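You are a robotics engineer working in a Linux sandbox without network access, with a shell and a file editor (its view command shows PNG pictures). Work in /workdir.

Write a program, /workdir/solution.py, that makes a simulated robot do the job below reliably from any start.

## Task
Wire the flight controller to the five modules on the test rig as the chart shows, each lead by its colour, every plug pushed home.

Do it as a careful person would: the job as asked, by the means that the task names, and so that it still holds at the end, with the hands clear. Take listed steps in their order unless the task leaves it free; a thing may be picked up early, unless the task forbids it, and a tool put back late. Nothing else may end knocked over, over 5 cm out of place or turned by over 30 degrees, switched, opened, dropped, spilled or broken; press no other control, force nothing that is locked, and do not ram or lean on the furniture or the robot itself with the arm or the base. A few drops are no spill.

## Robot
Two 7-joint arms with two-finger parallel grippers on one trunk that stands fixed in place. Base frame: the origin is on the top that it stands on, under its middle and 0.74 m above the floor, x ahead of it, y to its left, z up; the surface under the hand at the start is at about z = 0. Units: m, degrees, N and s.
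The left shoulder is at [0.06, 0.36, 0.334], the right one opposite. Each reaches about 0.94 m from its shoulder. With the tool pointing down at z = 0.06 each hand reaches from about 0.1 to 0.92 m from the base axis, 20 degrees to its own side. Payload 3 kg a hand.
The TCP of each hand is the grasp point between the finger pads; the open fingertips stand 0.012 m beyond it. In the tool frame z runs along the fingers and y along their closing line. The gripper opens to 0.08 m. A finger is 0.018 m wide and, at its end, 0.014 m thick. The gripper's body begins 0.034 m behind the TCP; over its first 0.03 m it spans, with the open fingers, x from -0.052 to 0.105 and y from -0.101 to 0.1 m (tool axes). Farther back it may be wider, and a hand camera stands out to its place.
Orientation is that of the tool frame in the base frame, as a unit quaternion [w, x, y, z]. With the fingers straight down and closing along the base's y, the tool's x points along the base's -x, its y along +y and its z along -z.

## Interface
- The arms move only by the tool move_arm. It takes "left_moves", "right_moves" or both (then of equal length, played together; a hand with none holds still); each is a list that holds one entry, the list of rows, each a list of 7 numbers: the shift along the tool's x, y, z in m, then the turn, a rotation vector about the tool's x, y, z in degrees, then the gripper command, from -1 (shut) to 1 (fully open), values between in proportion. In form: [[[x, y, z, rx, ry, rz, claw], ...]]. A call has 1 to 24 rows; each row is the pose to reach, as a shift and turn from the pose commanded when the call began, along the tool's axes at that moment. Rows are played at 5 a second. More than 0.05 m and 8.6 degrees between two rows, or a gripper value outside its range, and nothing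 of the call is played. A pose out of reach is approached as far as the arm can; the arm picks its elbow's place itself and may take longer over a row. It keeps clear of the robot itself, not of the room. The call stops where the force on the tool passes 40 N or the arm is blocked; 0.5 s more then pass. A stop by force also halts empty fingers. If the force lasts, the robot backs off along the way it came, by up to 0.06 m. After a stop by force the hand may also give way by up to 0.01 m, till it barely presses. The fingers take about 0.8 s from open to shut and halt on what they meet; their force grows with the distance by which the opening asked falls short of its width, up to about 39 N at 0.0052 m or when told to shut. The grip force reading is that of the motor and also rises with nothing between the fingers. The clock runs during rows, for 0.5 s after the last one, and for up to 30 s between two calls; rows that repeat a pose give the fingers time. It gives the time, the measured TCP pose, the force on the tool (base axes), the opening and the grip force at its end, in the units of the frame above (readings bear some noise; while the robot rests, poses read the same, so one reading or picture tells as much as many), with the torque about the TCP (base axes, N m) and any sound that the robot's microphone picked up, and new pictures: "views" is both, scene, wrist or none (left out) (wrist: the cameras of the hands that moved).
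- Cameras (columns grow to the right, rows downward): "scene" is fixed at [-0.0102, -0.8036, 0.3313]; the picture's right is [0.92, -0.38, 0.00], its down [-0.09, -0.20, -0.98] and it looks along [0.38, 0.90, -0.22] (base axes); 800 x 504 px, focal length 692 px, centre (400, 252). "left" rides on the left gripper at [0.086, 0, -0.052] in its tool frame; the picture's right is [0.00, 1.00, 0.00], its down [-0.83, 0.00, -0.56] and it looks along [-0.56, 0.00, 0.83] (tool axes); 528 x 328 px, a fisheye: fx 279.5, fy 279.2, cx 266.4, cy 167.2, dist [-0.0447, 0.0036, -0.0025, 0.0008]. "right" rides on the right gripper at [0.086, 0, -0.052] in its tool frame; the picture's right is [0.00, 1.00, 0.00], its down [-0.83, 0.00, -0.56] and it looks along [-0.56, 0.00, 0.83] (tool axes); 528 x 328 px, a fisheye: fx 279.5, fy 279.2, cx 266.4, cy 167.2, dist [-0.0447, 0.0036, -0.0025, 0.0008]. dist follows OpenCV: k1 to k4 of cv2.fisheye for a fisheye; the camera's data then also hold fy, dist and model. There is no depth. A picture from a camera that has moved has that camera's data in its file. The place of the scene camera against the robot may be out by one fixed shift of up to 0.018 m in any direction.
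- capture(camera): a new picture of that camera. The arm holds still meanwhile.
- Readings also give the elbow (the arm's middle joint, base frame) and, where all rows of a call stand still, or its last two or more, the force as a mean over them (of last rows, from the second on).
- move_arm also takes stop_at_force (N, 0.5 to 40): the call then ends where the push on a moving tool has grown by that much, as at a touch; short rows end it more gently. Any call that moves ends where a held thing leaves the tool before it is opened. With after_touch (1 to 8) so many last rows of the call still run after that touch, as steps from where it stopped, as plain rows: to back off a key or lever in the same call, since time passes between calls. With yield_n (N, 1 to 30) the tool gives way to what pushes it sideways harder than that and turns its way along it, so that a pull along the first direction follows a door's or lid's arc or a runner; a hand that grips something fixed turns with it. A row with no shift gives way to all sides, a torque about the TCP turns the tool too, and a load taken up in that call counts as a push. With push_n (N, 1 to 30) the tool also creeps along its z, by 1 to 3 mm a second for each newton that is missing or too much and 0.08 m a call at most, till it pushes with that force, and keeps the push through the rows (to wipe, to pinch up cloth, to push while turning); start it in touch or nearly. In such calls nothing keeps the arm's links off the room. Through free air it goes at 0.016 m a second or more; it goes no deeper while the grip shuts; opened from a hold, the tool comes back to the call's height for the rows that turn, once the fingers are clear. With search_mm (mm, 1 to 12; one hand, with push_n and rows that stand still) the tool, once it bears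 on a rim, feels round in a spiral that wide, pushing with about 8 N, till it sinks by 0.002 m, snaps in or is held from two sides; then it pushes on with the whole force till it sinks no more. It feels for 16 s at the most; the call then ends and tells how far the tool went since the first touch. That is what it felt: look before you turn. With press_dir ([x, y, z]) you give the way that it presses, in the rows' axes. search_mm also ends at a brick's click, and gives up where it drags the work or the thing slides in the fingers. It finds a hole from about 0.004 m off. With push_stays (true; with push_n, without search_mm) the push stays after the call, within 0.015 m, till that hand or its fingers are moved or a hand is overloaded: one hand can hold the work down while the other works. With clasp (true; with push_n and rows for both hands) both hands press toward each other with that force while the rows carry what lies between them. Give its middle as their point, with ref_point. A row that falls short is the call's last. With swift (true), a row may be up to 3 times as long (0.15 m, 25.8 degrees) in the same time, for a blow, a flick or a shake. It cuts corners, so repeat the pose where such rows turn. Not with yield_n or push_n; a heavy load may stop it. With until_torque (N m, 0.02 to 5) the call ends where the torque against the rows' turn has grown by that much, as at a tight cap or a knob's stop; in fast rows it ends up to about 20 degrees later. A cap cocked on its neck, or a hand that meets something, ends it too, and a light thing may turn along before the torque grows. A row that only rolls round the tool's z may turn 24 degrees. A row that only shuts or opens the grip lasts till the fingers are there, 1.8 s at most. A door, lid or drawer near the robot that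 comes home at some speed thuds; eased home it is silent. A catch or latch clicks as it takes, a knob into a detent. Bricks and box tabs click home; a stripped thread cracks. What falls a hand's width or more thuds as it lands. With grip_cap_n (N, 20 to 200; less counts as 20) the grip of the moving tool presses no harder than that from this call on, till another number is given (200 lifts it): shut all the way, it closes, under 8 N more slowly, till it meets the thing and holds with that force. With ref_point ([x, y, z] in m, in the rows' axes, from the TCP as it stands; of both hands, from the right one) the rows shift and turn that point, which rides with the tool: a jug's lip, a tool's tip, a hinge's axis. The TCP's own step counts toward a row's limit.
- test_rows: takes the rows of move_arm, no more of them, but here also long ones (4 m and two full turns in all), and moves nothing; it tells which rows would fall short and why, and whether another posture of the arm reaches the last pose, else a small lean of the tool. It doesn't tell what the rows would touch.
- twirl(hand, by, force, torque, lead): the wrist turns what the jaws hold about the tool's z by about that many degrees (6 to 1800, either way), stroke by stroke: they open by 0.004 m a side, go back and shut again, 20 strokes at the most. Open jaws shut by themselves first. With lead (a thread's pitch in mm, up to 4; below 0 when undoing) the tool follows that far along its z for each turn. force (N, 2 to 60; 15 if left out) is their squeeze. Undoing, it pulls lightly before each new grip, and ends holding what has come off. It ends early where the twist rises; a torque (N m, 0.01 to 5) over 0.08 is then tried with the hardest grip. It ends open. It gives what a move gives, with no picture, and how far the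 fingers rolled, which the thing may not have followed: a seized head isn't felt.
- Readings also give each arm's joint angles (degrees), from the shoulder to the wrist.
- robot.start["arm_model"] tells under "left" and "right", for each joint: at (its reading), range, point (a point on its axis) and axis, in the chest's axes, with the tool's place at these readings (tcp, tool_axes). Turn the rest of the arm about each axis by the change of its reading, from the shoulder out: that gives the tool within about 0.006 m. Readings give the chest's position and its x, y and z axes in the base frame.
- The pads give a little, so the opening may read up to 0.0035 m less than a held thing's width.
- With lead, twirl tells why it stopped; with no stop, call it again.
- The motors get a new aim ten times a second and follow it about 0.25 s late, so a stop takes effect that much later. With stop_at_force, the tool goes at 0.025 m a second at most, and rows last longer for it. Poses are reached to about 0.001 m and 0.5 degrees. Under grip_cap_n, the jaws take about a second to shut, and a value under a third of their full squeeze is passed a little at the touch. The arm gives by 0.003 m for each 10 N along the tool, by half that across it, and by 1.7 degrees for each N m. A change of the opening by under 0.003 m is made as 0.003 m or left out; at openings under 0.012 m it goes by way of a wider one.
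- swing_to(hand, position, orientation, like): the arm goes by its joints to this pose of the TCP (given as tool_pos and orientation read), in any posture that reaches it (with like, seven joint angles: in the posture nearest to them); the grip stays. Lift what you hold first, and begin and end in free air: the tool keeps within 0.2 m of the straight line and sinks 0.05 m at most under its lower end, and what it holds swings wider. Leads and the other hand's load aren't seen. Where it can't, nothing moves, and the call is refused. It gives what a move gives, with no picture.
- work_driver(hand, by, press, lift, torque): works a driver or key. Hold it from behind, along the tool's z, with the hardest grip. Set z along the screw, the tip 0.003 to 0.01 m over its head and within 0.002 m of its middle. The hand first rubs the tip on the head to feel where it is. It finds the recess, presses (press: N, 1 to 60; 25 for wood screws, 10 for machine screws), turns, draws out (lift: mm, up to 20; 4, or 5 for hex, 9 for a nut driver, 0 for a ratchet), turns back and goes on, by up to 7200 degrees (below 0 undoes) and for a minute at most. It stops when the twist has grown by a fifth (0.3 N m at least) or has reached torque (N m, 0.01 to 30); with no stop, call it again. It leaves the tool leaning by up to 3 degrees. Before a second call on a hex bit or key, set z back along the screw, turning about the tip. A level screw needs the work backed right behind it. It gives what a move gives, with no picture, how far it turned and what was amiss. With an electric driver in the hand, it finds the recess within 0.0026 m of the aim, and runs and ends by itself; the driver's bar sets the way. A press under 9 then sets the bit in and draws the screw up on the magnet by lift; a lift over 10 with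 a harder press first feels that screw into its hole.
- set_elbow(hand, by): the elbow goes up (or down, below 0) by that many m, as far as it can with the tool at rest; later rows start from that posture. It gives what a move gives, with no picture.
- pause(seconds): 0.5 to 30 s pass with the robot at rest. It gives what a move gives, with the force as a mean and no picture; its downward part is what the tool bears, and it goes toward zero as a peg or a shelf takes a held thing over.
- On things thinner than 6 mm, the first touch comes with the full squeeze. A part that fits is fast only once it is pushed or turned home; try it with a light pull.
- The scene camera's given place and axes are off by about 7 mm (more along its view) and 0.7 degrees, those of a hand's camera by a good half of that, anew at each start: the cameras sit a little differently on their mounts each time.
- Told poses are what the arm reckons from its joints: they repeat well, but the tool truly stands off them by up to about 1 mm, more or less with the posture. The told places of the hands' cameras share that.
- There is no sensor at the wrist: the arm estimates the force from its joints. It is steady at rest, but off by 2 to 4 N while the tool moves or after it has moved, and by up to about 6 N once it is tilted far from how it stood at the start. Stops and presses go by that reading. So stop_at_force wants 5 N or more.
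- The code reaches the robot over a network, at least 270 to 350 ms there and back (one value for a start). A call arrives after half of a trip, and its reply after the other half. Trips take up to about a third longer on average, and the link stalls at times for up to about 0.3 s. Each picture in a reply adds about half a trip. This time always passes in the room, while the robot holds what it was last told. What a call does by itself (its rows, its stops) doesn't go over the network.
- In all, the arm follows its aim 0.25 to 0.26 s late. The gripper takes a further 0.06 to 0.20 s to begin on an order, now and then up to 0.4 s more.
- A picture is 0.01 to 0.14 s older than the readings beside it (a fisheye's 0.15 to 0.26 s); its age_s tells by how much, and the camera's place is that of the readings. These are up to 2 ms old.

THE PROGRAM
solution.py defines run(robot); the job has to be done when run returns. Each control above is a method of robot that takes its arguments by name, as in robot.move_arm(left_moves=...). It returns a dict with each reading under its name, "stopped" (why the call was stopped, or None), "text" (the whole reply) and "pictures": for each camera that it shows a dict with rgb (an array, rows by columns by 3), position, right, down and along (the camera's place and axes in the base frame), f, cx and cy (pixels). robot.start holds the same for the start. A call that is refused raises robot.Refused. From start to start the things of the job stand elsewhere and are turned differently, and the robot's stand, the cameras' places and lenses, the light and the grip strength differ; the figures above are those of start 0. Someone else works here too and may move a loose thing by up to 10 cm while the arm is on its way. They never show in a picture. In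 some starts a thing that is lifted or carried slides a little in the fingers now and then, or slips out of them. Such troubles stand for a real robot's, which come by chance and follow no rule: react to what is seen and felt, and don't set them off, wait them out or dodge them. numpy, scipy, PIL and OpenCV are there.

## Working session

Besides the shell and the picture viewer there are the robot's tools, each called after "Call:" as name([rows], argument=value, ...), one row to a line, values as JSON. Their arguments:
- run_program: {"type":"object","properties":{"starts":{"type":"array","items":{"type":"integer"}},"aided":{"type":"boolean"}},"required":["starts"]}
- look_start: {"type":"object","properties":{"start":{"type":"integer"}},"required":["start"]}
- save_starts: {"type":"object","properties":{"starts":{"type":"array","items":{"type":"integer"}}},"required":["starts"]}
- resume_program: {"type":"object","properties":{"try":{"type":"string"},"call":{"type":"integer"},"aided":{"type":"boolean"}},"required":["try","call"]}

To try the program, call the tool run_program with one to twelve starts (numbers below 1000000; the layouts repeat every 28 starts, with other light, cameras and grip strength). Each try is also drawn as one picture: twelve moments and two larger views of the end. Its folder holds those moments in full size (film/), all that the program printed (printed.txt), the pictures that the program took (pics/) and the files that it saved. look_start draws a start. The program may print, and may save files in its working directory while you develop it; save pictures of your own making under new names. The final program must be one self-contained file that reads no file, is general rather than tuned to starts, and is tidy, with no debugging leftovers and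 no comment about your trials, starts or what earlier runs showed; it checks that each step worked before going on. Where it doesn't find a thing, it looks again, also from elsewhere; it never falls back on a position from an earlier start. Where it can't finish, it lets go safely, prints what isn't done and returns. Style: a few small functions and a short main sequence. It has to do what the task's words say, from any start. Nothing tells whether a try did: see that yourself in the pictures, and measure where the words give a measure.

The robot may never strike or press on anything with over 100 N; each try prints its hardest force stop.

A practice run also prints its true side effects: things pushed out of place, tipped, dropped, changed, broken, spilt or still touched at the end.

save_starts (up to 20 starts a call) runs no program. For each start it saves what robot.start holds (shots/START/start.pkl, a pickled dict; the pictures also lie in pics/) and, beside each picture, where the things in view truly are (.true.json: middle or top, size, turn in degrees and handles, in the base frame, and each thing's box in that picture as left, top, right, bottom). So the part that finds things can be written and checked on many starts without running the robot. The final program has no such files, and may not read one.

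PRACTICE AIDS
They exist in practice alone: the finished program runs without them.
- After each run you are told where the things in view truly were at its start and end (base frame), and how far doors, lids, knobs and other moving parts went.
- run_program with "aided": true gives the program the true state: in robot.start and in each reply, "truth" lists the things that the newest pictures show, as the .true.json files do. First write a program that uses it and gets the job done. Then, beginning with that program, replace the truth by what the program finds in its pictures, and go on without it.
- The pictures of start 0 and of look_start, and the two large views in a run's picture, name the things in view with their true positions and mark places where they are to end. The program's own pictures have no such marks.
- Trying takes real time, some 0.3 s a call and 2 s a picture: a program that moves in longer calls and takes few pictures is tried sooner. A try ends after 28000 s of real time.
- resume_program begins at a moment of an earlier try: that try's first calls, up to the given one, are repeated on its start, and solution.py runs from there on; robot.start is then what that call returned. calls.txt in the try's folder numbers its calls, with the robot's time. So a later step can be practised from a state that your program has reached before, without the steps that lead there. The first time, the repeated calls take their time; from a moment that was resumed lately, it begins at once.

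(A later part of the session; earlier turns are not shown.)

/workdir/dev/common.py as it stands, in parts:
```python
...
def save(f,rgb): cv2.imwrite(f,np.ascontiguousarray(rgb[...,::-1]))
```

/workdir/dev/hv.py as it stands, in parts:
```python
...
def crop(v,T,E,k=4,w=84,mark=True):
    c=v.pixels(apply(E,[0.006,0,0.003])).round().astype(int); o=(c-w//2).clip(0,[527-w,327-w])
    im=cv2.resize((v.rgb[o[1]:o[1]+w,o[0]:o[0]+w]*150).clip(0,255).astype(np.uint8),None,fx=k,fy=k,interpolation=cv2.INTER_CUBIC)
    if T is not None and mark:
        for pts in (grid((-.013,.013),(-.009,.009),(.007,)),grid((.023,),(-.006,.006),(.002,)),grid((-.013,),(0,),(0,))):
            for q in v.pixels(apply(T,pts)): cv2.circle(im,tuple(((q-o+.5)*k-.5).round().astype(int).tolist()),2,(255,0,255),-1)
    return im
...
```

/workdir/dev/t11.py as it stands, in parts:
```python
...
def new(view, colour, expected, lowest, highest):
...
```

Call:
run_program(starts=[337,338,339,341,343,345,346,348,349,351,355,356])

```text
start 337: the program ran to its end; ended at 1942 s after 725 calls; force stops 0; side effects: none; picture: runs/056_start337/film.png
truly, at the start (base frame, m): yellow lead middle [0.24, -0.175, 0.003]; yellow plug middle [0.361, -0.147, 0.007], turned -101.0 degrees; yellow plug middle [0.34, -0.249, 0.007], turned -101.0 degrees; blue lead middle [0.271, 0.182, 0.004]; blue plug middle [0.393, 0.205, 0.007], turned -104.0 degrees; blue plug middle [0.368, 0.104, 0.007], turned -104.0 degrees; red lead middle [0.263, 0.107, 0.003]; red plug middle [0.372, 0.165, 0.007], turned -87.0 degrees; red plug middle [0.378, 0.061, 0.007], turned -87.0 degrees; green lead middle [0.261, -0.407, 0.003]; green plug middle [0.342, -0.313, 0.007], turned -66.0 degrees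; green plug middle [0.385, -0.408, 0.007], turned -66.0 degrees; white lead middle [0.304, -0.128, 0.004]; white plug middle [0.419, -0.084, 0.007], turned -94.0 degrees; white plug middle [0.412, -0.188, 0.007], turned -94.0 degrees; wiring chart middle [0.67, -0.087, 0.133], turned -91.0 degrees
truly, at the end (base frame, m): yellow lead middle [0.356, -0.065, 0.014]; yellow plug middle [0.452, 0.055, 0.036], turned -90.0 degrees; yellow plug middle [0.452, -0.185, 0.036], turned -91.0 degrees; blue lead middle [0.35, 0.113, 0.017]; blue plug middle [0.452, 0.22, 0.036], turned -90.0 degrees; blue plug middle [0.452, 0.015, 0.036], turned -91.0 degrees; red lead middle [0.373, -0.181, 0.024]; red plug middle [0.452, -0.025, 0.036], turned -89.0 degrees; red plug middle [0.452, -0.335, 0.036], turned -90.0 degrees; green lead middle [0.35, 0.037, 0.014]; green plug middle [0.452, 0.135, 0.036], turned -90.0 degrees; green plug middle [0.452, -0.065, 0.036], turned -91.0 degrees; white lead middle [0.345, -0.18, 0.014]; white plug middle [0.452, -0.105, 0.036], turned -90.0 degrees; white plug middle [0.452, -0.26, 0.036], turned -91.0 degrees
All five leads are plugged in and pushed home.

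start 338: the program ran to its end; ended at 2057 s after 777 calls; force stops 0; side effects: none; picture: runs/056_start338/film.png
truly, at the start (base frame, m): yellow lead middle [0.207, -0.174, 0.004]; yellow plug middle [0.33, -0.188, 0.007], turned -121.0 degrees; yellow plug middle [0.276, -0.276, 0.007], turned -123.0 degrees; blue lead middle [0.239, 0.099, 0.004]; blue plug middle [0.352, 0.149, 0.007], turned -91.0 degrees; blue plug middle [0.351, 0.045, 0.007], turned -91.0 degrees; red lead middle [0.266, 0.057, 0.003]; red plug middle [0.383, 0.1, 0.007], turned -93.0 degrees; red plug middle [0.374, -0.004, 0.007], turned -95.0 degrees; green lead middle [0.245, -0.303, 0.003]; green plug middle [0.363, -0.265, 0.007], turned -97.0 degrees; green plug middle [0.351, -0.368, 0.007], turned -97.0 degrees; white lead middle [0.275, -0.117, 0.003]; white plug middle [0.374, -0.043, 0.007], turned -78.0 degrees; white plug middle [0.395, -0.145, 0.007], turned -78.0 degrees; wiring chart middle [0.669, -0.1, 0.133], turned -90.0 degrees
truly, at the end (base frame, m): yellow lead middle [0.356, -0.113, 0.015]; yellow plug middle [0.452, 0.005, 0.036], turned -90.0 degrees; yellow plug middle [0.452, -0.235, 0.036], turned -90.0 degrees; blue lead middle [0.35, 0.064, 0.017]; blue plug middle [0.452, 0.17, 0.036], turned -90.0 degrees; blue plug middle [0.452, -0.035, 0.036], turned -91.0 degrees; red lead middle [0.375, -0.229, 0.021]; red plug middle [0.452, -0.075, 0.036], turned -90.0 degrees; red plug middle [0.452, -0.385, 0.036], turned -90.0 degrees; green lead middle [0.35, -0.018, 0.015]; green plug middle [0.452, 0.085, 0.036], turned -90.0 degrees; green plug middle [0.452, -0.115, 0.036], turned -91.0 degrees; white lead middle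 [0.346, -0.235, 0.013]; white plug middle [0.452, -0.155, 0.036], turned -90.0 degrees; white plug middle [0.452, -0.31, 0.036], turned -90.0 degrees
Trying again: the fingers did not close on the blue plug's sides.
All five leads are plugged in and pushed home.

start 339: the program ran to its end; ended at 2246 s after 851 calls; force stops 0; side effects: none; picture: runs/056_start339/film.png
truly, at the start (base frame, m): yellow lead middle [0.197, -0.167, 0.003]; yellow plug middle [0.298, -0.138, 0.007], turned -100.0 degrees; yellow plug middle [0.312, -0.166, 0.007], turned -64.0 degrees; blue lead middle [0.296, 0.385, 0.003]; blue plug middle [0.419, 0.369, 0.007], turned -122.0 degrees; blue plug middle [0.363, 0.281, 0.007], turned -122.0 degrees; red lead middle [0.17, 0.03, 0.004]; red plug middle [0.284, 0.08, 0.007], turned -92.0 degrees; red plug middle [0.281, -0.025, 0.007], turned -89.0 degrees; green lead middle [0.269, -0.427, 0.003]; green plug middle [0.352, -0.335, 0.007], turned -67.0 degrees; green plug middle [0.392, -0.431, 0.007], turned -67.0 degrees; white lead middle [0.256, -0.04, 0.003]; white plug middle [0.37, 0.002, 0.007], turned -95.0 degrees; white plug middle [0.364, -0.102, 0.007], turned -93.0 degrees; wiring chart middle [0.619, -0.05, 0.133], turned -90.0 degrees
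truly, at the end (base frame, m): yellow lead middle [0.309, -0.054, 0.022]; yellow plug middle [0.402, 0.055, 0.036], turned -90.0 degrees; yellow plug middle [0.402, -0.185, 0.036], turned 90.0 degrees; blue lead middle [0.301, 0.117, 0.014]; blue plug middle [0.402, 0.22, 0.036], turned -90.0 degrees; blue plug middle [0.402, 0.015, 0.036], turned -90.0 degrees; red lead middle [0.325, -0.179, 0.02]; red plug middle [0.402, -0.025, 0.036], turned -90.0 degrees; red plug middle [0.402, -0.335, 0.036], turned -90.0 degrees; green lead middle [0.37, 0.041, 0.026]; green plug middle [0.402, -0.065, 0.036], turned -90.0 degrees; green plug middle [0.402, 0.135, 0.036], turned 90.0 degrees; white lead middle [0.296, -0.185, 0.013]; white plug middle [0.402, -0.105, 0.036], turned -90.0 degrees; white plug middle [0.402, -0.26, 0.036], turned -90.0 degrees
Trying again: the green plug did not go into RADIO.
Trying again: something was in the way of the fingers.
Trying again: the red plug did not go into POWER.
All five leads are plugged in and pushed home.

start 341: the program ran to its end; ended at 2148 s after 810 calls; force stops 0; side effects: none; picture: runs/056_start341/film.png
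truly, at the start (base frame, m): yellow lead middle [0.299, -0.241, 0.003]; yellow plug middle [0.388, -0.156, 0.007], turned -71.0 degrees; yellow plug middle [0.422, -0.254, 0.007], turned -71.0 degrees; blue lead middle [0.272, 0.217, 0.003]; blue plug middle [0.352, 0.31, 0.007], turned -66.0 degrees; blue plug middle [0.396, 0.216, 0.007], turned -66.0 degrees; red lead middle [0.212, 0.078, 0.003]; red plug middle [0.317, 0.143, 0.007], turned -83.0 degrees; red plug middle [0.329, 0.039, 0.007], turned -83.0 degrees; green lead middle [0.238, -0.438, 0.003]; green plug middle [0.324, -0.349, 0.007], turned -69.0 degrees; green plug middle [0.361, -0.446, 0.007], turned -69.0 degrees; white lead middle [0.302, -0.058, 0.003]; white plug middle [0.402, 0.015, 0.007], turned -78.0 degrees; white plug middle [0.423, -0.087, 0.007], turned -78.0 degrees; wiring chart middle [0.669, -0.05, 0.133], turned -90.0 degrees
truly, at the end (base frame, m): yellow lead middle [0.357, -0.063, 0.017]; yellow plug middle [0.452, -0.185, 0.036], turned 90.0 degrees; yellow plug middle [0.452, 0.055, 0.036], turned 90.0 degrees; blue lead middle [0.35, 0.113, 0.017]; blue plug middle [0.452, 0.22, 0.036], turned -90.0 degrees; blue plug middle [0.452, 0.015, 0.036], turned -90.0 degrees; red lead middle [0.374, -0.181, 0.024]; red plug middle [0.452, -0.025, 0.036], turned -90.0 degrees; red plug middle [0.452, -0.335, 0.036], turned -90.0 degrees; green lead middle [0.35, 0.037, 0.014]; green plug middle [0.452, 0.135, 0.036], turned -89.0 degrees; green plug middle [0.452, -0.065, 0.036], turned -90.0 degrees; white lead middle [0.345, -0.179, 0.015]; white plug middle [0.452, -0.105, 0.036], turned -90.0 degrees; white plug middle [0.452, -0.26, 0.036], turned -90.0 degrees
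Trying again: the hand did not get to where the lead goes.
Trying again: the yellow plug sits at a bad angle in the fingers.
All five leads are plugged in and pushed home.

start 343: the program ran to its end; ended at 2357 s after 854 calls; force stops 0; side effects: none; picture: runs/056_start343/film.png
truly, at the start (base frame, m): yellow lead middle [0.258, -0.294, 0.004]; yellow plug middle [0.373, -0.246, 0.007], turned -91.0 degrees; yellow plug middle [0.368, -0.349, 0.007], turned -93.0 degrees; blue lead middle [0.185, 0.163, 0.003]; blue plug middle [0.302, 0.203, 0.007], turned -96.0 degrees; blue plug middle [0.291, 0.1, 0.007], turned -96.0 degrees; red lead middle [0.261, -0.072, 0.003]; red plug middle [0.32, 0.035, 0.007], turned -54.0 degrees; red plug middle [0.389, -0.053, 0.007], turned -59.0 degrees; green lead middle [0.317, -0.526, 0.003]; green plug middle [0.397, -0.431, 0.007], turned -65.0 degrees; green plug middle [0.441, -0.525, 0.007], turned -65.0 degrees; white lead middle [0.248, -0.191, 0.005]; white plug middle [0.336, -0.108, 0.007], turned -75.0 degrees; white plug middle [0.374, -0.205, 0.007], turned -71.0 degrees; wiring chart middle [0.669, -0.139, 0.133], turned -91.0 degrees
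truly, at the end (base frame, m): yellow lead middle [0.356, -0.167, 0.018]; yellow plug middle [0.452, -0.285, 0.036], turned 90.0 degrees; yellow plug middle [0.452, -0.045, 0.036], turned 90.0 degrees; blue lead middle [0.354, 0.032, 0.024]; blue plug middle [0.452, 0.12, 0.036], turned -90.0 degrees; blue plug middle [0.452, -0.085, 0.036], turned 90.0 degrees; red lead middle [0.375, -0.28, 0.021]; red plug middle [0.452, -0.125, 0.036], turned -90.0 degrees; red plug middle [0.452, -0.435, 0.036], turned -90.0 degrees; green lead middle [0.35, -0.065, 0.015]; green plug middle [0.452, 0.035, 0.036], turned -90.0 degrees; green plug middle [0.452, -0.165, 0.036], turned -90.0 degrees; white lead middle [0.347, -0.279, 0.013]; white plug middle [0.452, -0.205, 0.036], turned -90.0 degrees; white plug middle [0.452, -0.36, 0.036], turned -90.0 degrees
Trying again: the fingers did not close on the red plug's sides.
Trying again: the hand did not get to where the lead goes.
All five leads are plugged in and pushed home.

start 345: the program ran to its end; ended at 2040 s after 759 calls; force stops 0; side effects: none; picture: runs/056_start345/film.png
truly, at the start (base frame, m): yellow lead middle [0.227, -0.183, 0.003]; yellow plug middle [0.345, -0.147, 0.007], turned -98.0 degrees; yellow plug middle [0.331, -0.25, 0.007], turned -98.0 degrees; blue lead middle [0.191, 0.157, 0.003]; blue plug middle [0.298, 0.219, 0.007], turned -85.0 degrees; blue plug middle [0.308, 0.115, 0.007], turned -85.0 degrees; red lead middle [0.238, 0.021, 0.004]; red plug middle [0.348, 0.063, 0.007], turned -97.0 degrees; red plug middle [0.352, -0.038, 0.007], turned -95.0 degrees; green lead middle [0.294, -0.306, 0.003]; green plug middle [0.42, -0.305, 0.007],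 turned -116.0 degrees; green plug middle [0.374, -0.399, 0.007], turned -116.0 degrees; white lead middle [0.284, 0.008, 0.003]; white plug middle [0.413, 0.042, 0.007], turned -97.0 degrees; white plug middle [0.373, -0.065, 0.007], turned -96.0 degrees; wiring chart middle [0.669, -0.05, 0.133], turned -90.0 degrees
truly, at the end (base frame, m): yellow lead middle [0.356, -0.065, 0.014]; yellow plug middle [0.452, 0.055, 0.036], turned -90.0 degrees; yellow plug middle [0.452, -0.185, 0.036], turned -90.0 degrees; blue lead middle [0.351, 0.123, 0.016]; blue plug middle [0.452, 0.22, 0.036], turned -90.0 degrees; blue plug middle [0.452, 0.015, 0.036], turned -90.0 degrees; red lead middle [0.374, -0.181, 0.022]; red plug middle [0.452, -0.025, 0.036], turned -90.0 degrees; red plug middle [0.452, -0.335, 0.036], turned -90.0 degrees; green lead middle [0.352, 0.022, 0.022]; green plug middle [0.452, 0.135, 0.036], turned 91.0 degrees; green plug middle [0.452, -0.065, 0.036], turned -90.0 degrees; white lead middle [0.346, -0.186, 0.014]; white plug middle [0.452, -0.105, 0.036], turned -90.0 degrees; white plug middle [0.452, -0.26, 0.036], turned -90.0 degrees
Trying again: the fingers did not close on the blue plug's sides.
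All five leads are plugged in and pushed home.

start 346: the program ran to its end; ended at 1996 s after 728 calls; force stops 0; side effects: none; picture: runs/056_start346/film.png
truly, at the start (base frame, m): yellow lead middle [0.247, -0.141, 0.004]; yellow plug middle [0.331, -0.05, 0.007], turned -67.0 degrees; yellow plug middle [0.37, -0.146, 0.007], turned -68.0 degrees; blue lead middle [0.35, 0.324, 0.003]; blue plug middle [0.473, 0.311, 0.007], turned -121.0 degrees; blue plug middle [0.42, 0.221, 0.007], turned -121.0 degrees; red lead middle [0.254, 0.088, 0.003]; red plug middle [0.338, 0.178, 0.007], turned -68.0 degrees; red plug middle [0.377, 0.082, 0.007], turned -68.0 degrees; green lead middle [0.26, -0.301, 0.003]; green plug middle [0.38, -0.331, 0.007], turned -129.0 degrees; green plug middle [0.315, -0.412, 0.007], turned -129.0 degrees; white lead middle [0.224, -0.041, 0.003]; white plug middle [0.35, 0.013, 0.007], turned -90.0 degrees; white plug middle [0.321, -0.097, 0.007], turned -84.0 degrees; wiring chart middle [0.669, -0.05, 0.133], turned -90.0 degrees
truly, at the end (base frame, m): yellow lead middle [0.356, -0.067, 0.016]; yellow plug middle [0.452, 0.055, 0.036], turned -90.0 degrees; yellow plug middle [0.452, -0.185, 0.036], turned -90.0 degrees; blue lead middle [0.358, 0.098, 0.024]; blue plug middle [0.452, 0.22, 0.036], turned 90.0 degrees; blue plug middle [0.452, 0.015, 0.036], turned -90.0 degrees; red lead middle [0.374, -0.181, 0.022]; red plug middle [0.452, -0.025, 0.036], turned -90.0 degrees; red plug middle [0.452, -0.335, 0.036], turned -90.0 degrees; green lead middle [0.351, 0.042, 0.014]; green plug middle [0.452, 0.135, 0.036], turned -90.0 degrees; green plug middle [0.452, -0.065, 0.036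], turned -90.0 degrees; white lead middle [0.346, -0.183, 0.013]; white plug middle [0.452, -0.105, 0.036], turned -90.0 degrees; white plug middle [0.452, -0.26, 0.036], turned -90.0 degrees
All five leads are plugged in and pushed home.

start 348: the program ran to its end; ended at 1945 s after 744 calls; force stops 0; side effects: none; picture: runs/056_start348/film.png
truly, at the start (base frame, m): yellow lead middle [0.268, -0.176, 0.003]; yellow plug middle [0.386, -0.14, 0.007], turned -98.0 degrees; yellow plug middle [0.372, -0.243, 0.007], turned -98.0 degrees; blue lead middle [0.239, 0.306, 0.003]; blue plug middle [0.359, 0.335, 0.007], turned -101.0 degrees; blue plug middle [0.339, 0.233, 0.007], turned -101.0 degrees; red lead middle [0.205, 0.096, 0.003]; red plug middle [0.323, 0.133, 0.007], turned -97.0 degrees; red plug middle [0.309, 0.03, 0.007], turned -97.0 degrees; green lead middle [0.247, -0.297, 0.003]; green plug middle [0.371, -0.296, 0.007], turned -115.0 degrees; green plug middle [0.327, -0.391, 0.007], turned -114.0 degrees; white lead middle [0.318, 0.009, 0.005]; white plug middle [0.414, 0.102, 0.007], turned -105.0 degrees; white plug middle [0.388, 0.001, 0.007], turned -105.0 degrees; wiring chart middle [0.663, -0.067, 0.133], turned -90.0 degrees
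truly, at the end (base frame, m): yellow lead middle [0.356, -0.064, 0.014]; yellow plug middle [0.452, 0.055, 0.036], turned -90.0 degrees; yellow plug middle [0.452, -0.185, 0.036], turned -90.0 degrees; blue lead middle [0.35, 0.113, 0.018]; blue plug middle [0.452, 0.22, 0.036], turned -90.0 degrees; blue plug middle [0.452, 0.015, 0.036], turned -90.0 degrees; red lead middle [0.374, -0.181, 0.023]; red plug middle [0.452, -0.025, 0.036], turned -89.0 degrees; red plug middle [0.452, -0.335, 0.036], turned -90.0 degrees; green lead middle [0.35, 0.037, 0.015]; green plug middle [0.452, 0.135, 0.036], turned -90.0 degrees; green plug middle [0.452, -0.065, 0.036], turned -90.0 degrees; white lead middle [0.367, -0.226, 0.017]; white plug middle [0.452, -0.105, 0.036], turned -90.0 degrees; white plug middle [0.452, -0.26, 0.036], turned -90.0 degrees
Trying again: the fingers did not close on the blue plug's sides.
All five leads are plugged in and pushed home.

start 349: the program ran to its end; ended at 2049 s after 779 calls; force stops 0; side effects: none; picture: runs/056_start349/film.png
truly, at the start (base frame, m): yellow lead middle [0.222, -0.196, 0.003]; yellow plug middle [0.329, -0.133, 0.007], turned -84.0 degrees; yellow plug middle [0.339, -0.237, 0.007], turned -84.0 degrees; blue lead middle [0.179, 0.183, 0.003]; blue plug middle [0.289, 0.239, 0.007], turned -87.0 degrees; blue plug middle [0.293, 0.136, 0.007], turned -91.0 degrees; red lead middle [0.216, 0.066, 0.004]; red plug middle [0.34, 0.087, 0.007], turned -106.0 degrees; red plug middle [0.31, -0.013, 0.008], turned -105.0 degrees; green lead middle [0.256, -0.328, 0.003]; green plug middle [0.367, -0.273, 0.007], turned -89.0 degrees; green plug middle [0.37, -0.377, 0.007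], turned -89.0 degrees; white lead middle [0.301, -0.041, 0.003]; white plug middle [0.42, -0.007, 0.007], turned -99.0 degrees; white plug middle [0.404, -0.109, 0.007], turned -99.0 degrees; wiring chart middle [0.664, -0.09, 0.133], turned -90.0 degrees
truly, at the end (base frame, m): yellow lead middle [0.356, -0.115, 0.014]; yellow plug middle [0.452, 0.005, 0.036], turned -89.0 degrees; yellow plug middle [0.452, -0.235, 0.036], turned -90.0 degrees; blue lead middle [0.35, 0.062, 0.018]; blue plug middle [0.452, 0.17, 0.036], turned -90.0 degrees; blue plug middle [0.452, -0.035, 0.036], turned -90.0 degrees; red lead middle [0.375, -0.229, 0.022]; red plug middle [0.452, -0.075, 0.036], turned -89.0 degrees; red plug middle [0.452, -0.385, 0.036], turned -90.0 degrees; green lead middle [0.35, -0.011, 0.015]; green plug middle [0.452, 0.085, 0.036], turned -89.0 degrees; green plug middle [0.452, -0.115, 0.036], turned -91.0 degrees; white lead middle [0.346, -0.235, 0.014]; white plug middle [0.452, -0.155, 0.036], turned -90.0 degrees; white plug middle [0.452, -0.31, 0.036], turned -91.0 degrees
Trying again: the fingers did not close on the blue plug's sides.
Trying again: something was in the way of the fingers.
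All five leads are plugged in and pushed home.

start 351: the program ran to its end; ended at 1982 s after 732 calls; force stops 0; side effects: none; picture: runs/056_start351/film.png
truly, at the start (base frame, m): yellow lead middle [0.263, -0.18, 0.003]; yellow plug middle [0.386, -0.194, 0.007], turned -122.0 degrees; yellow plug middle [0.332, -0.283, 0.007], turned -122.0 degrees; blue lead middle [0.254, 0.324, 0.003]; blue plug middle [0.375, 0.352, 0.007], turned -102.0 degrees; blue plug middle [0.354, 0.25, 0.007], turned -102.0 degrees; red lead middle [0.25, 0.141, 0.004]; red plug middle [0.363, 0.188, 0.007], turned -92.0 degrees; red plug middle [0.362, 0.079, 0.007], turned -97.0 degrees; green lead middle [0.287, -0.372, 0.003]; green plug middle [0.404, -0.331, 0.007], turned -95.0 degrees; green plug middle [0.394, -0.434, 0.007], turned -95.0 degrees; white lead middle [0.312, 0.057, 0.003]; white plug middle [0.425, 0.111, 0.007], turned -91.0 degrees; white plug middle [0.423, 0.007, 0.007], turned -89.0 degrees; wiring chart middle [0.669, -0.05, 0.133], turned -90.0 degrees
truly, at the end (base frame, m): yellow lead middle [0.356, -0.064, 0.014]; yellow plug middle [0.452, 0.055, 0.036], turned -90.0 degrees; yellow plug middle [0.452, -0.185, 0.036], turned -90.0 degrees; blue lead middle [0.35, 0.113, 0.017]; blue plug middle [0.452, 0.22, 0.036], turned -90.0 degrees; blue plug middle [0.452, 0.015, 0.036], turned -90.0 degrees; red lead middle [0.374, -0.181, 0.022]; red plug middle [0.452, -0.025, 0.036], turned -89.0 degrees; red plug middle [0.452, -0.335, 0.036], turned -90.0 degrees; green lead middle [0.35, 0.037, 0.014]; green plug middle [0.452, 0.135, 0.036], turned -90.0 degrees; green plug middle [0.452, -0.065, 0.036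], turned -90.0 degrees; white lead middle [0.346, -0.185, 0.014]; white plug middle [0.452, -0.105, 0.036], turned -90.0 degrees; white plug middle [0.452, -0.26, 0.036], turned -90.0 degrees
All five leads are plugged in and pushed home.

start 355: the program ran to its end; ended at 2036 s after 754 calls; force stops 1, the hardest at 40 N; side effects: none; picture: runs/056_start355/film.png
truly, at the start (base frame, m): yellow lead middle [0.22, -0.177, 0.003]; yellow plug middle [0.33, -0.122, 0.007], turned -88.0 degrees; yellow plug middle [0.333, -0.226, 0.007], turned -88.0 degrees; blue lead middle [0.268, 0.246, 0.003]; blue plug middle [0.347, 0.342, 0.007], turned -64.0 degrees; blue plug middle [0.392, 0.248, 0.007], turned -64.0 degrees; red lead middle [0.253, 0.109, 0.003]; red plug middle [0.367, 0.159, 0.007], turned -91.0 degrees; red plug middle [0.365, 0.055, 0.007], turned -91.0 degrees; green lead middle [0.275, -0.384, 0.003]; green plug middle [0.382, -0.322, 0.007], turned -85.0 degrees; green plug middle [0.392, -0.425, 0.007], turned -85.0 degrees; white lead middle [0.291, -0.06, 0.003]; white plug middle [0.397, 0.0, 0.007], turned -83.0 degrees; white plug middle [0.409, -0.103, 0.007], turned -83.0 degrees; wiring chart middle [0.667, 0.003, 0.133], turned -90.0 degrees
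truly, at the end (base frame, m): yellow lead middle [0.356, -0.066, 0.015]; yellow plug middle [0.452, 0.055, 0.036], turned -90.0 degrees; yellow plug middle [0.452, -0.185, 0.036], turned -90.0 degrees; blue lead middle [0.35, 0.119, 0.016]; blue plug middle [0.452, 0.22, 0.036], turned -90.0 degrees; blue plug middle [0.452, 0.015, 0.036], turned -90.0 degrees; red lead middle [0.374, -0.18, 0.022]; red plug middle [0.452, -0.025, 0.036], turned -90.0 degrees; red plug middle [0.452, -0.335, 0.036], turned -90.0 degrees; green lead middle [0.35, 0.037, 0.015]; green plug middle [0.452, 0.135, 0.036], turned -89.0 degrees; green plug middle [0.452, -0.065, 0.036], turned -90.0 degrees; white lead middle [0.346, -0.181, 0.014]; white plug middle [0.452, -0.105, 0.036], turned -90.0 degrees; white plug middle [0.452, -0.26, 0.036], turned -90.0 degrees
Trying again: the fingers did not close on the blue plug's sides.
All five leads are plugged in and pushed home.

start 356: the program ran to its end; ended at 2003 s after 736 calls; force stops 0; side effects: none; picture: runs/056_start356/film.png
truly, at the start (base frame, m): yellow lead middle [0.208, -0.106, 0.004]; yellow plug middle [0.311, -0.033, 0.007], turned -76.0 degrees; yellow plug middle [0.326, -0.135, 0.007], turned -80.0 degrees; blue lead middle [0.344, 0.354, 0.003]; blue plug middle [0.468, 0.347, 0.007], turned -118.0 degrees; blue plug middle [0.419, 0.255, 0.007], turned -118.0 degrees; red lead middle [0.249, 0.096, 0.003]; red plug middle [0.343, 0.177, 0.007], turned -74.0 degrees; red plug middle [0.371, 0.077, 0.007], turned -74.0 degrees; green lead middle [0.253, -0.312, 0.003]; green plug middle [0.376, -0.306, 0.007], turned -112.0 degrees; green plug middle [0.338, -0.402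, 0.007], turned -112.0 degrees; white lead middle [0.252, -0.03, 0.003]; white plug middle [0.361, 0.029, 0.007], turned -87.0 degrees; white plug middle [0.366, -0.075, 0.007], turned -87.0 degrees; wiring chart middle [0.665, -0.069, 0.133], turned -89.0 degrees
truly, at the end (base frame, m): yellow lead middle [0.356, -0.064, 0.015]; yellow plug middle [0.452, 0.055, 0.036], turned -90.0 degrees; yellow plug middle [0.452, -0.185, 0.036], turned -90.0 degrees; blue lead middle [0.358, 0.097, 0.025]; blue plug middle [0.452, 0.22, 0.036], turned 90.0 degrees; blue plug middle [0.452, 0.015, 0.036], turned -90.0 degrees; red lead middle [0.374, -0.18, 0.022]; red plug middle [0.452, -0.025, 0.036], turned -89.0 degrees; red plug middle [0.452, -0.335, 0.036], turned -90.0 degrees; green lead middle [0.35, 0.04, 0.014]; green plug middle [0.452, 0.135, 0.036], turned -90.0 degrees; green plug middle [0.452, -0.065, 0.036], turned -90.0 degrees; white lead middle [0.346, -0.187, 0.014]; white plug middle [0.452, -0.105, 0.036], turned -90.0 degrees; white plug middle [0.452, -0.26, 0.036], turned -90.0 degrees
All five leads are plugged in and pushed home.
```

View /workdir/runs/056_start339/film.png

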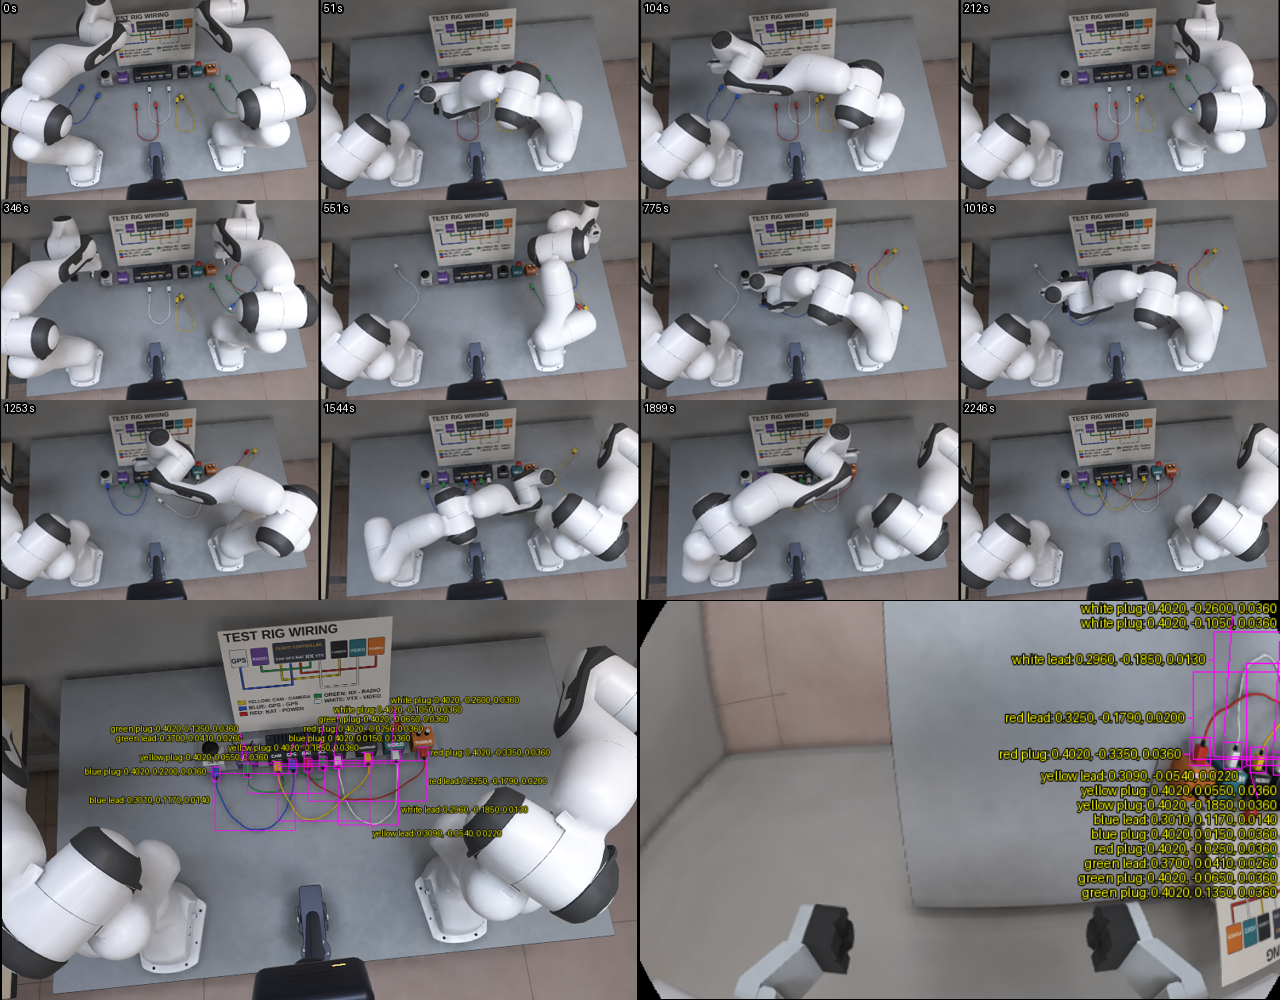

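```bash
cd /workdir && md5sum solution.py runs/056_start339/solution.py && grep -n "open(\|pickle\|truth\|DEV\|import " solution.py; cat runs/056_*/printed.txt | sed -E 's/(white|red|green|blue|yellow)/C/' | sort | uniq -c; grep -l "Trying again" runs/056_*/printed.txt | wc -l; python3 - <<'E'
from PIL import Image, ImageDraw
import glob
ds=sorted(glob.glob('/workdir/runs/056_*'))
o=Image.new('RGB',(4*400,3*330))
for k,d in enumerate(ds):
    f=sorted(glob.glob(d+'/film/*.png'))[-1]; i=Image.open(f).convert('RGB'); W,H=i.size
    c=i.crop((int(W*.42),int(H*.2),W,int(H*.97))).resize((400,330),Image.LANCZOS); ImageDraw.Draw(c).text((4,4),d[-3:],fill=(255,255,0)); o.paste(c,((k%4)*400,(k//4)*330))
o.save('/tmp/ends.png')
E
```

```text
bdfd0b21ad2edda97b6b924263c3e2ed  solution.py
bdfd0b21ad2edda97b6b924263c3e2ed  runs/056_start339/solution.py
6:from collections import Counter, defaultdict, namedtuple
7:from functools import cache
8:from itertools import groupby, product
10:import cv2
11:import numpy as np
12:from scipy import ndimage
13:from scipy.optimize import least_squares
14:from scipy.spatial.transform import Rotation
     12 All five leads are plugged in and pushed home.
      2 Trying again: something was in the way of the fingers.
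      1 Trying again: the C plug did not go into POWER.
      1 Trying again: the C plug did not go into RADIO.
      1 Trying again: the C plug sits at a bad angle in the fingers.
      6 Trying again: the fingers did not close on the C plug's sides.
      2 Trying again: the hand did not get to where the lead goes.
8
```

View /tmp/ends.png

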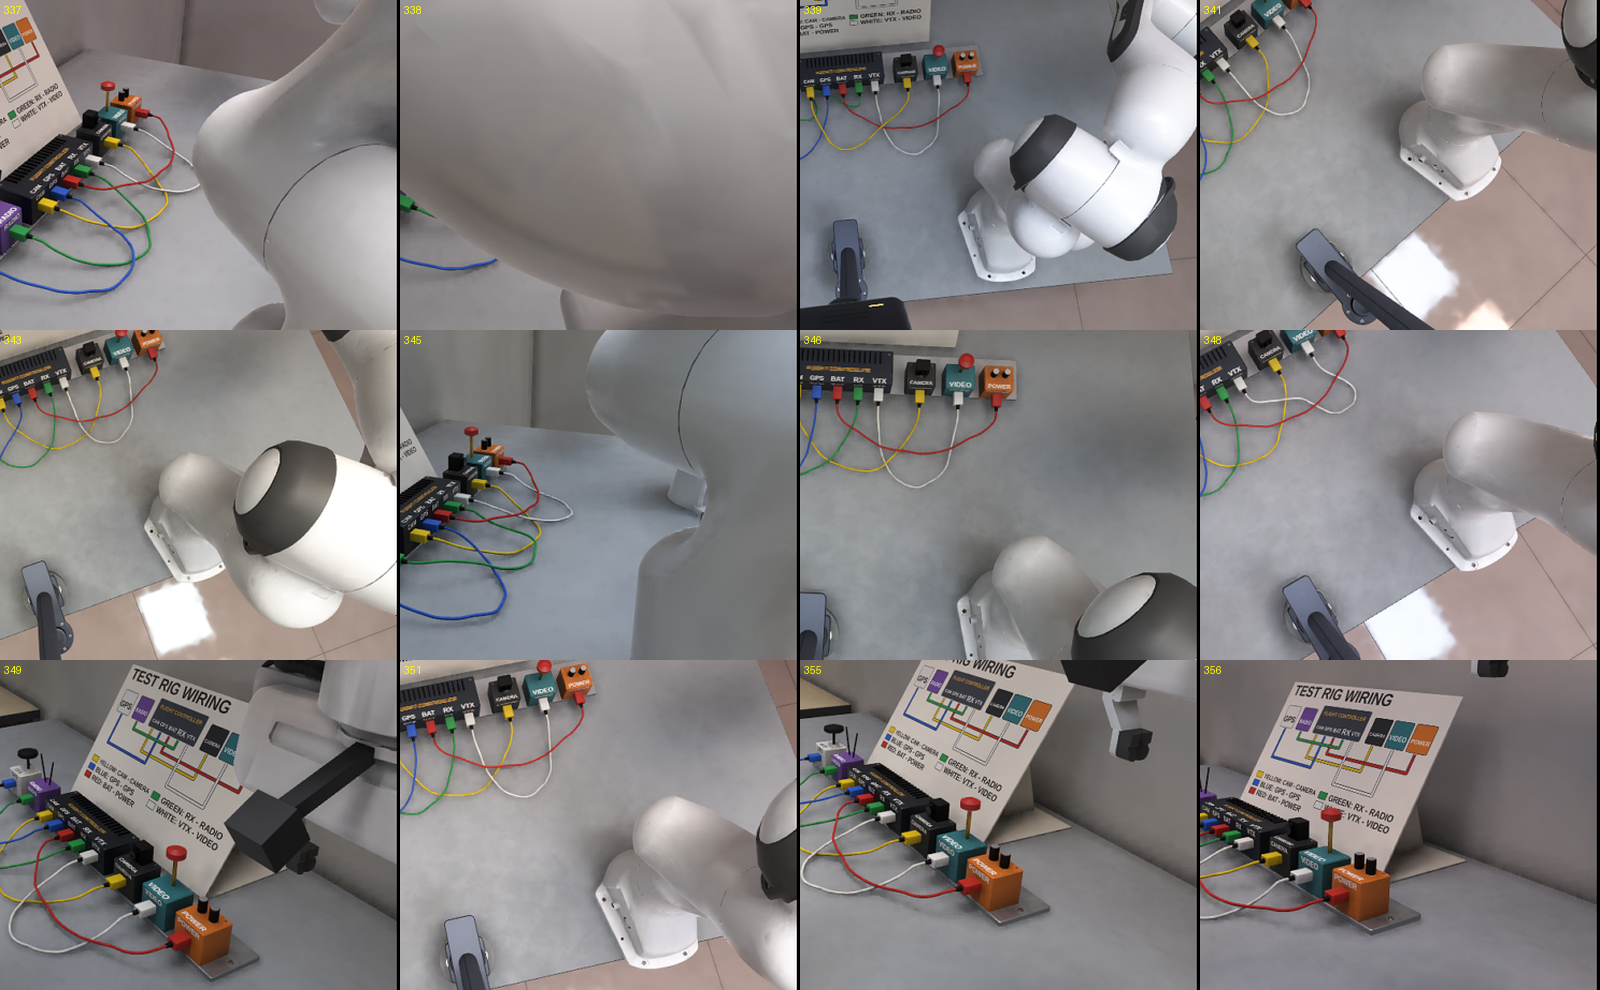

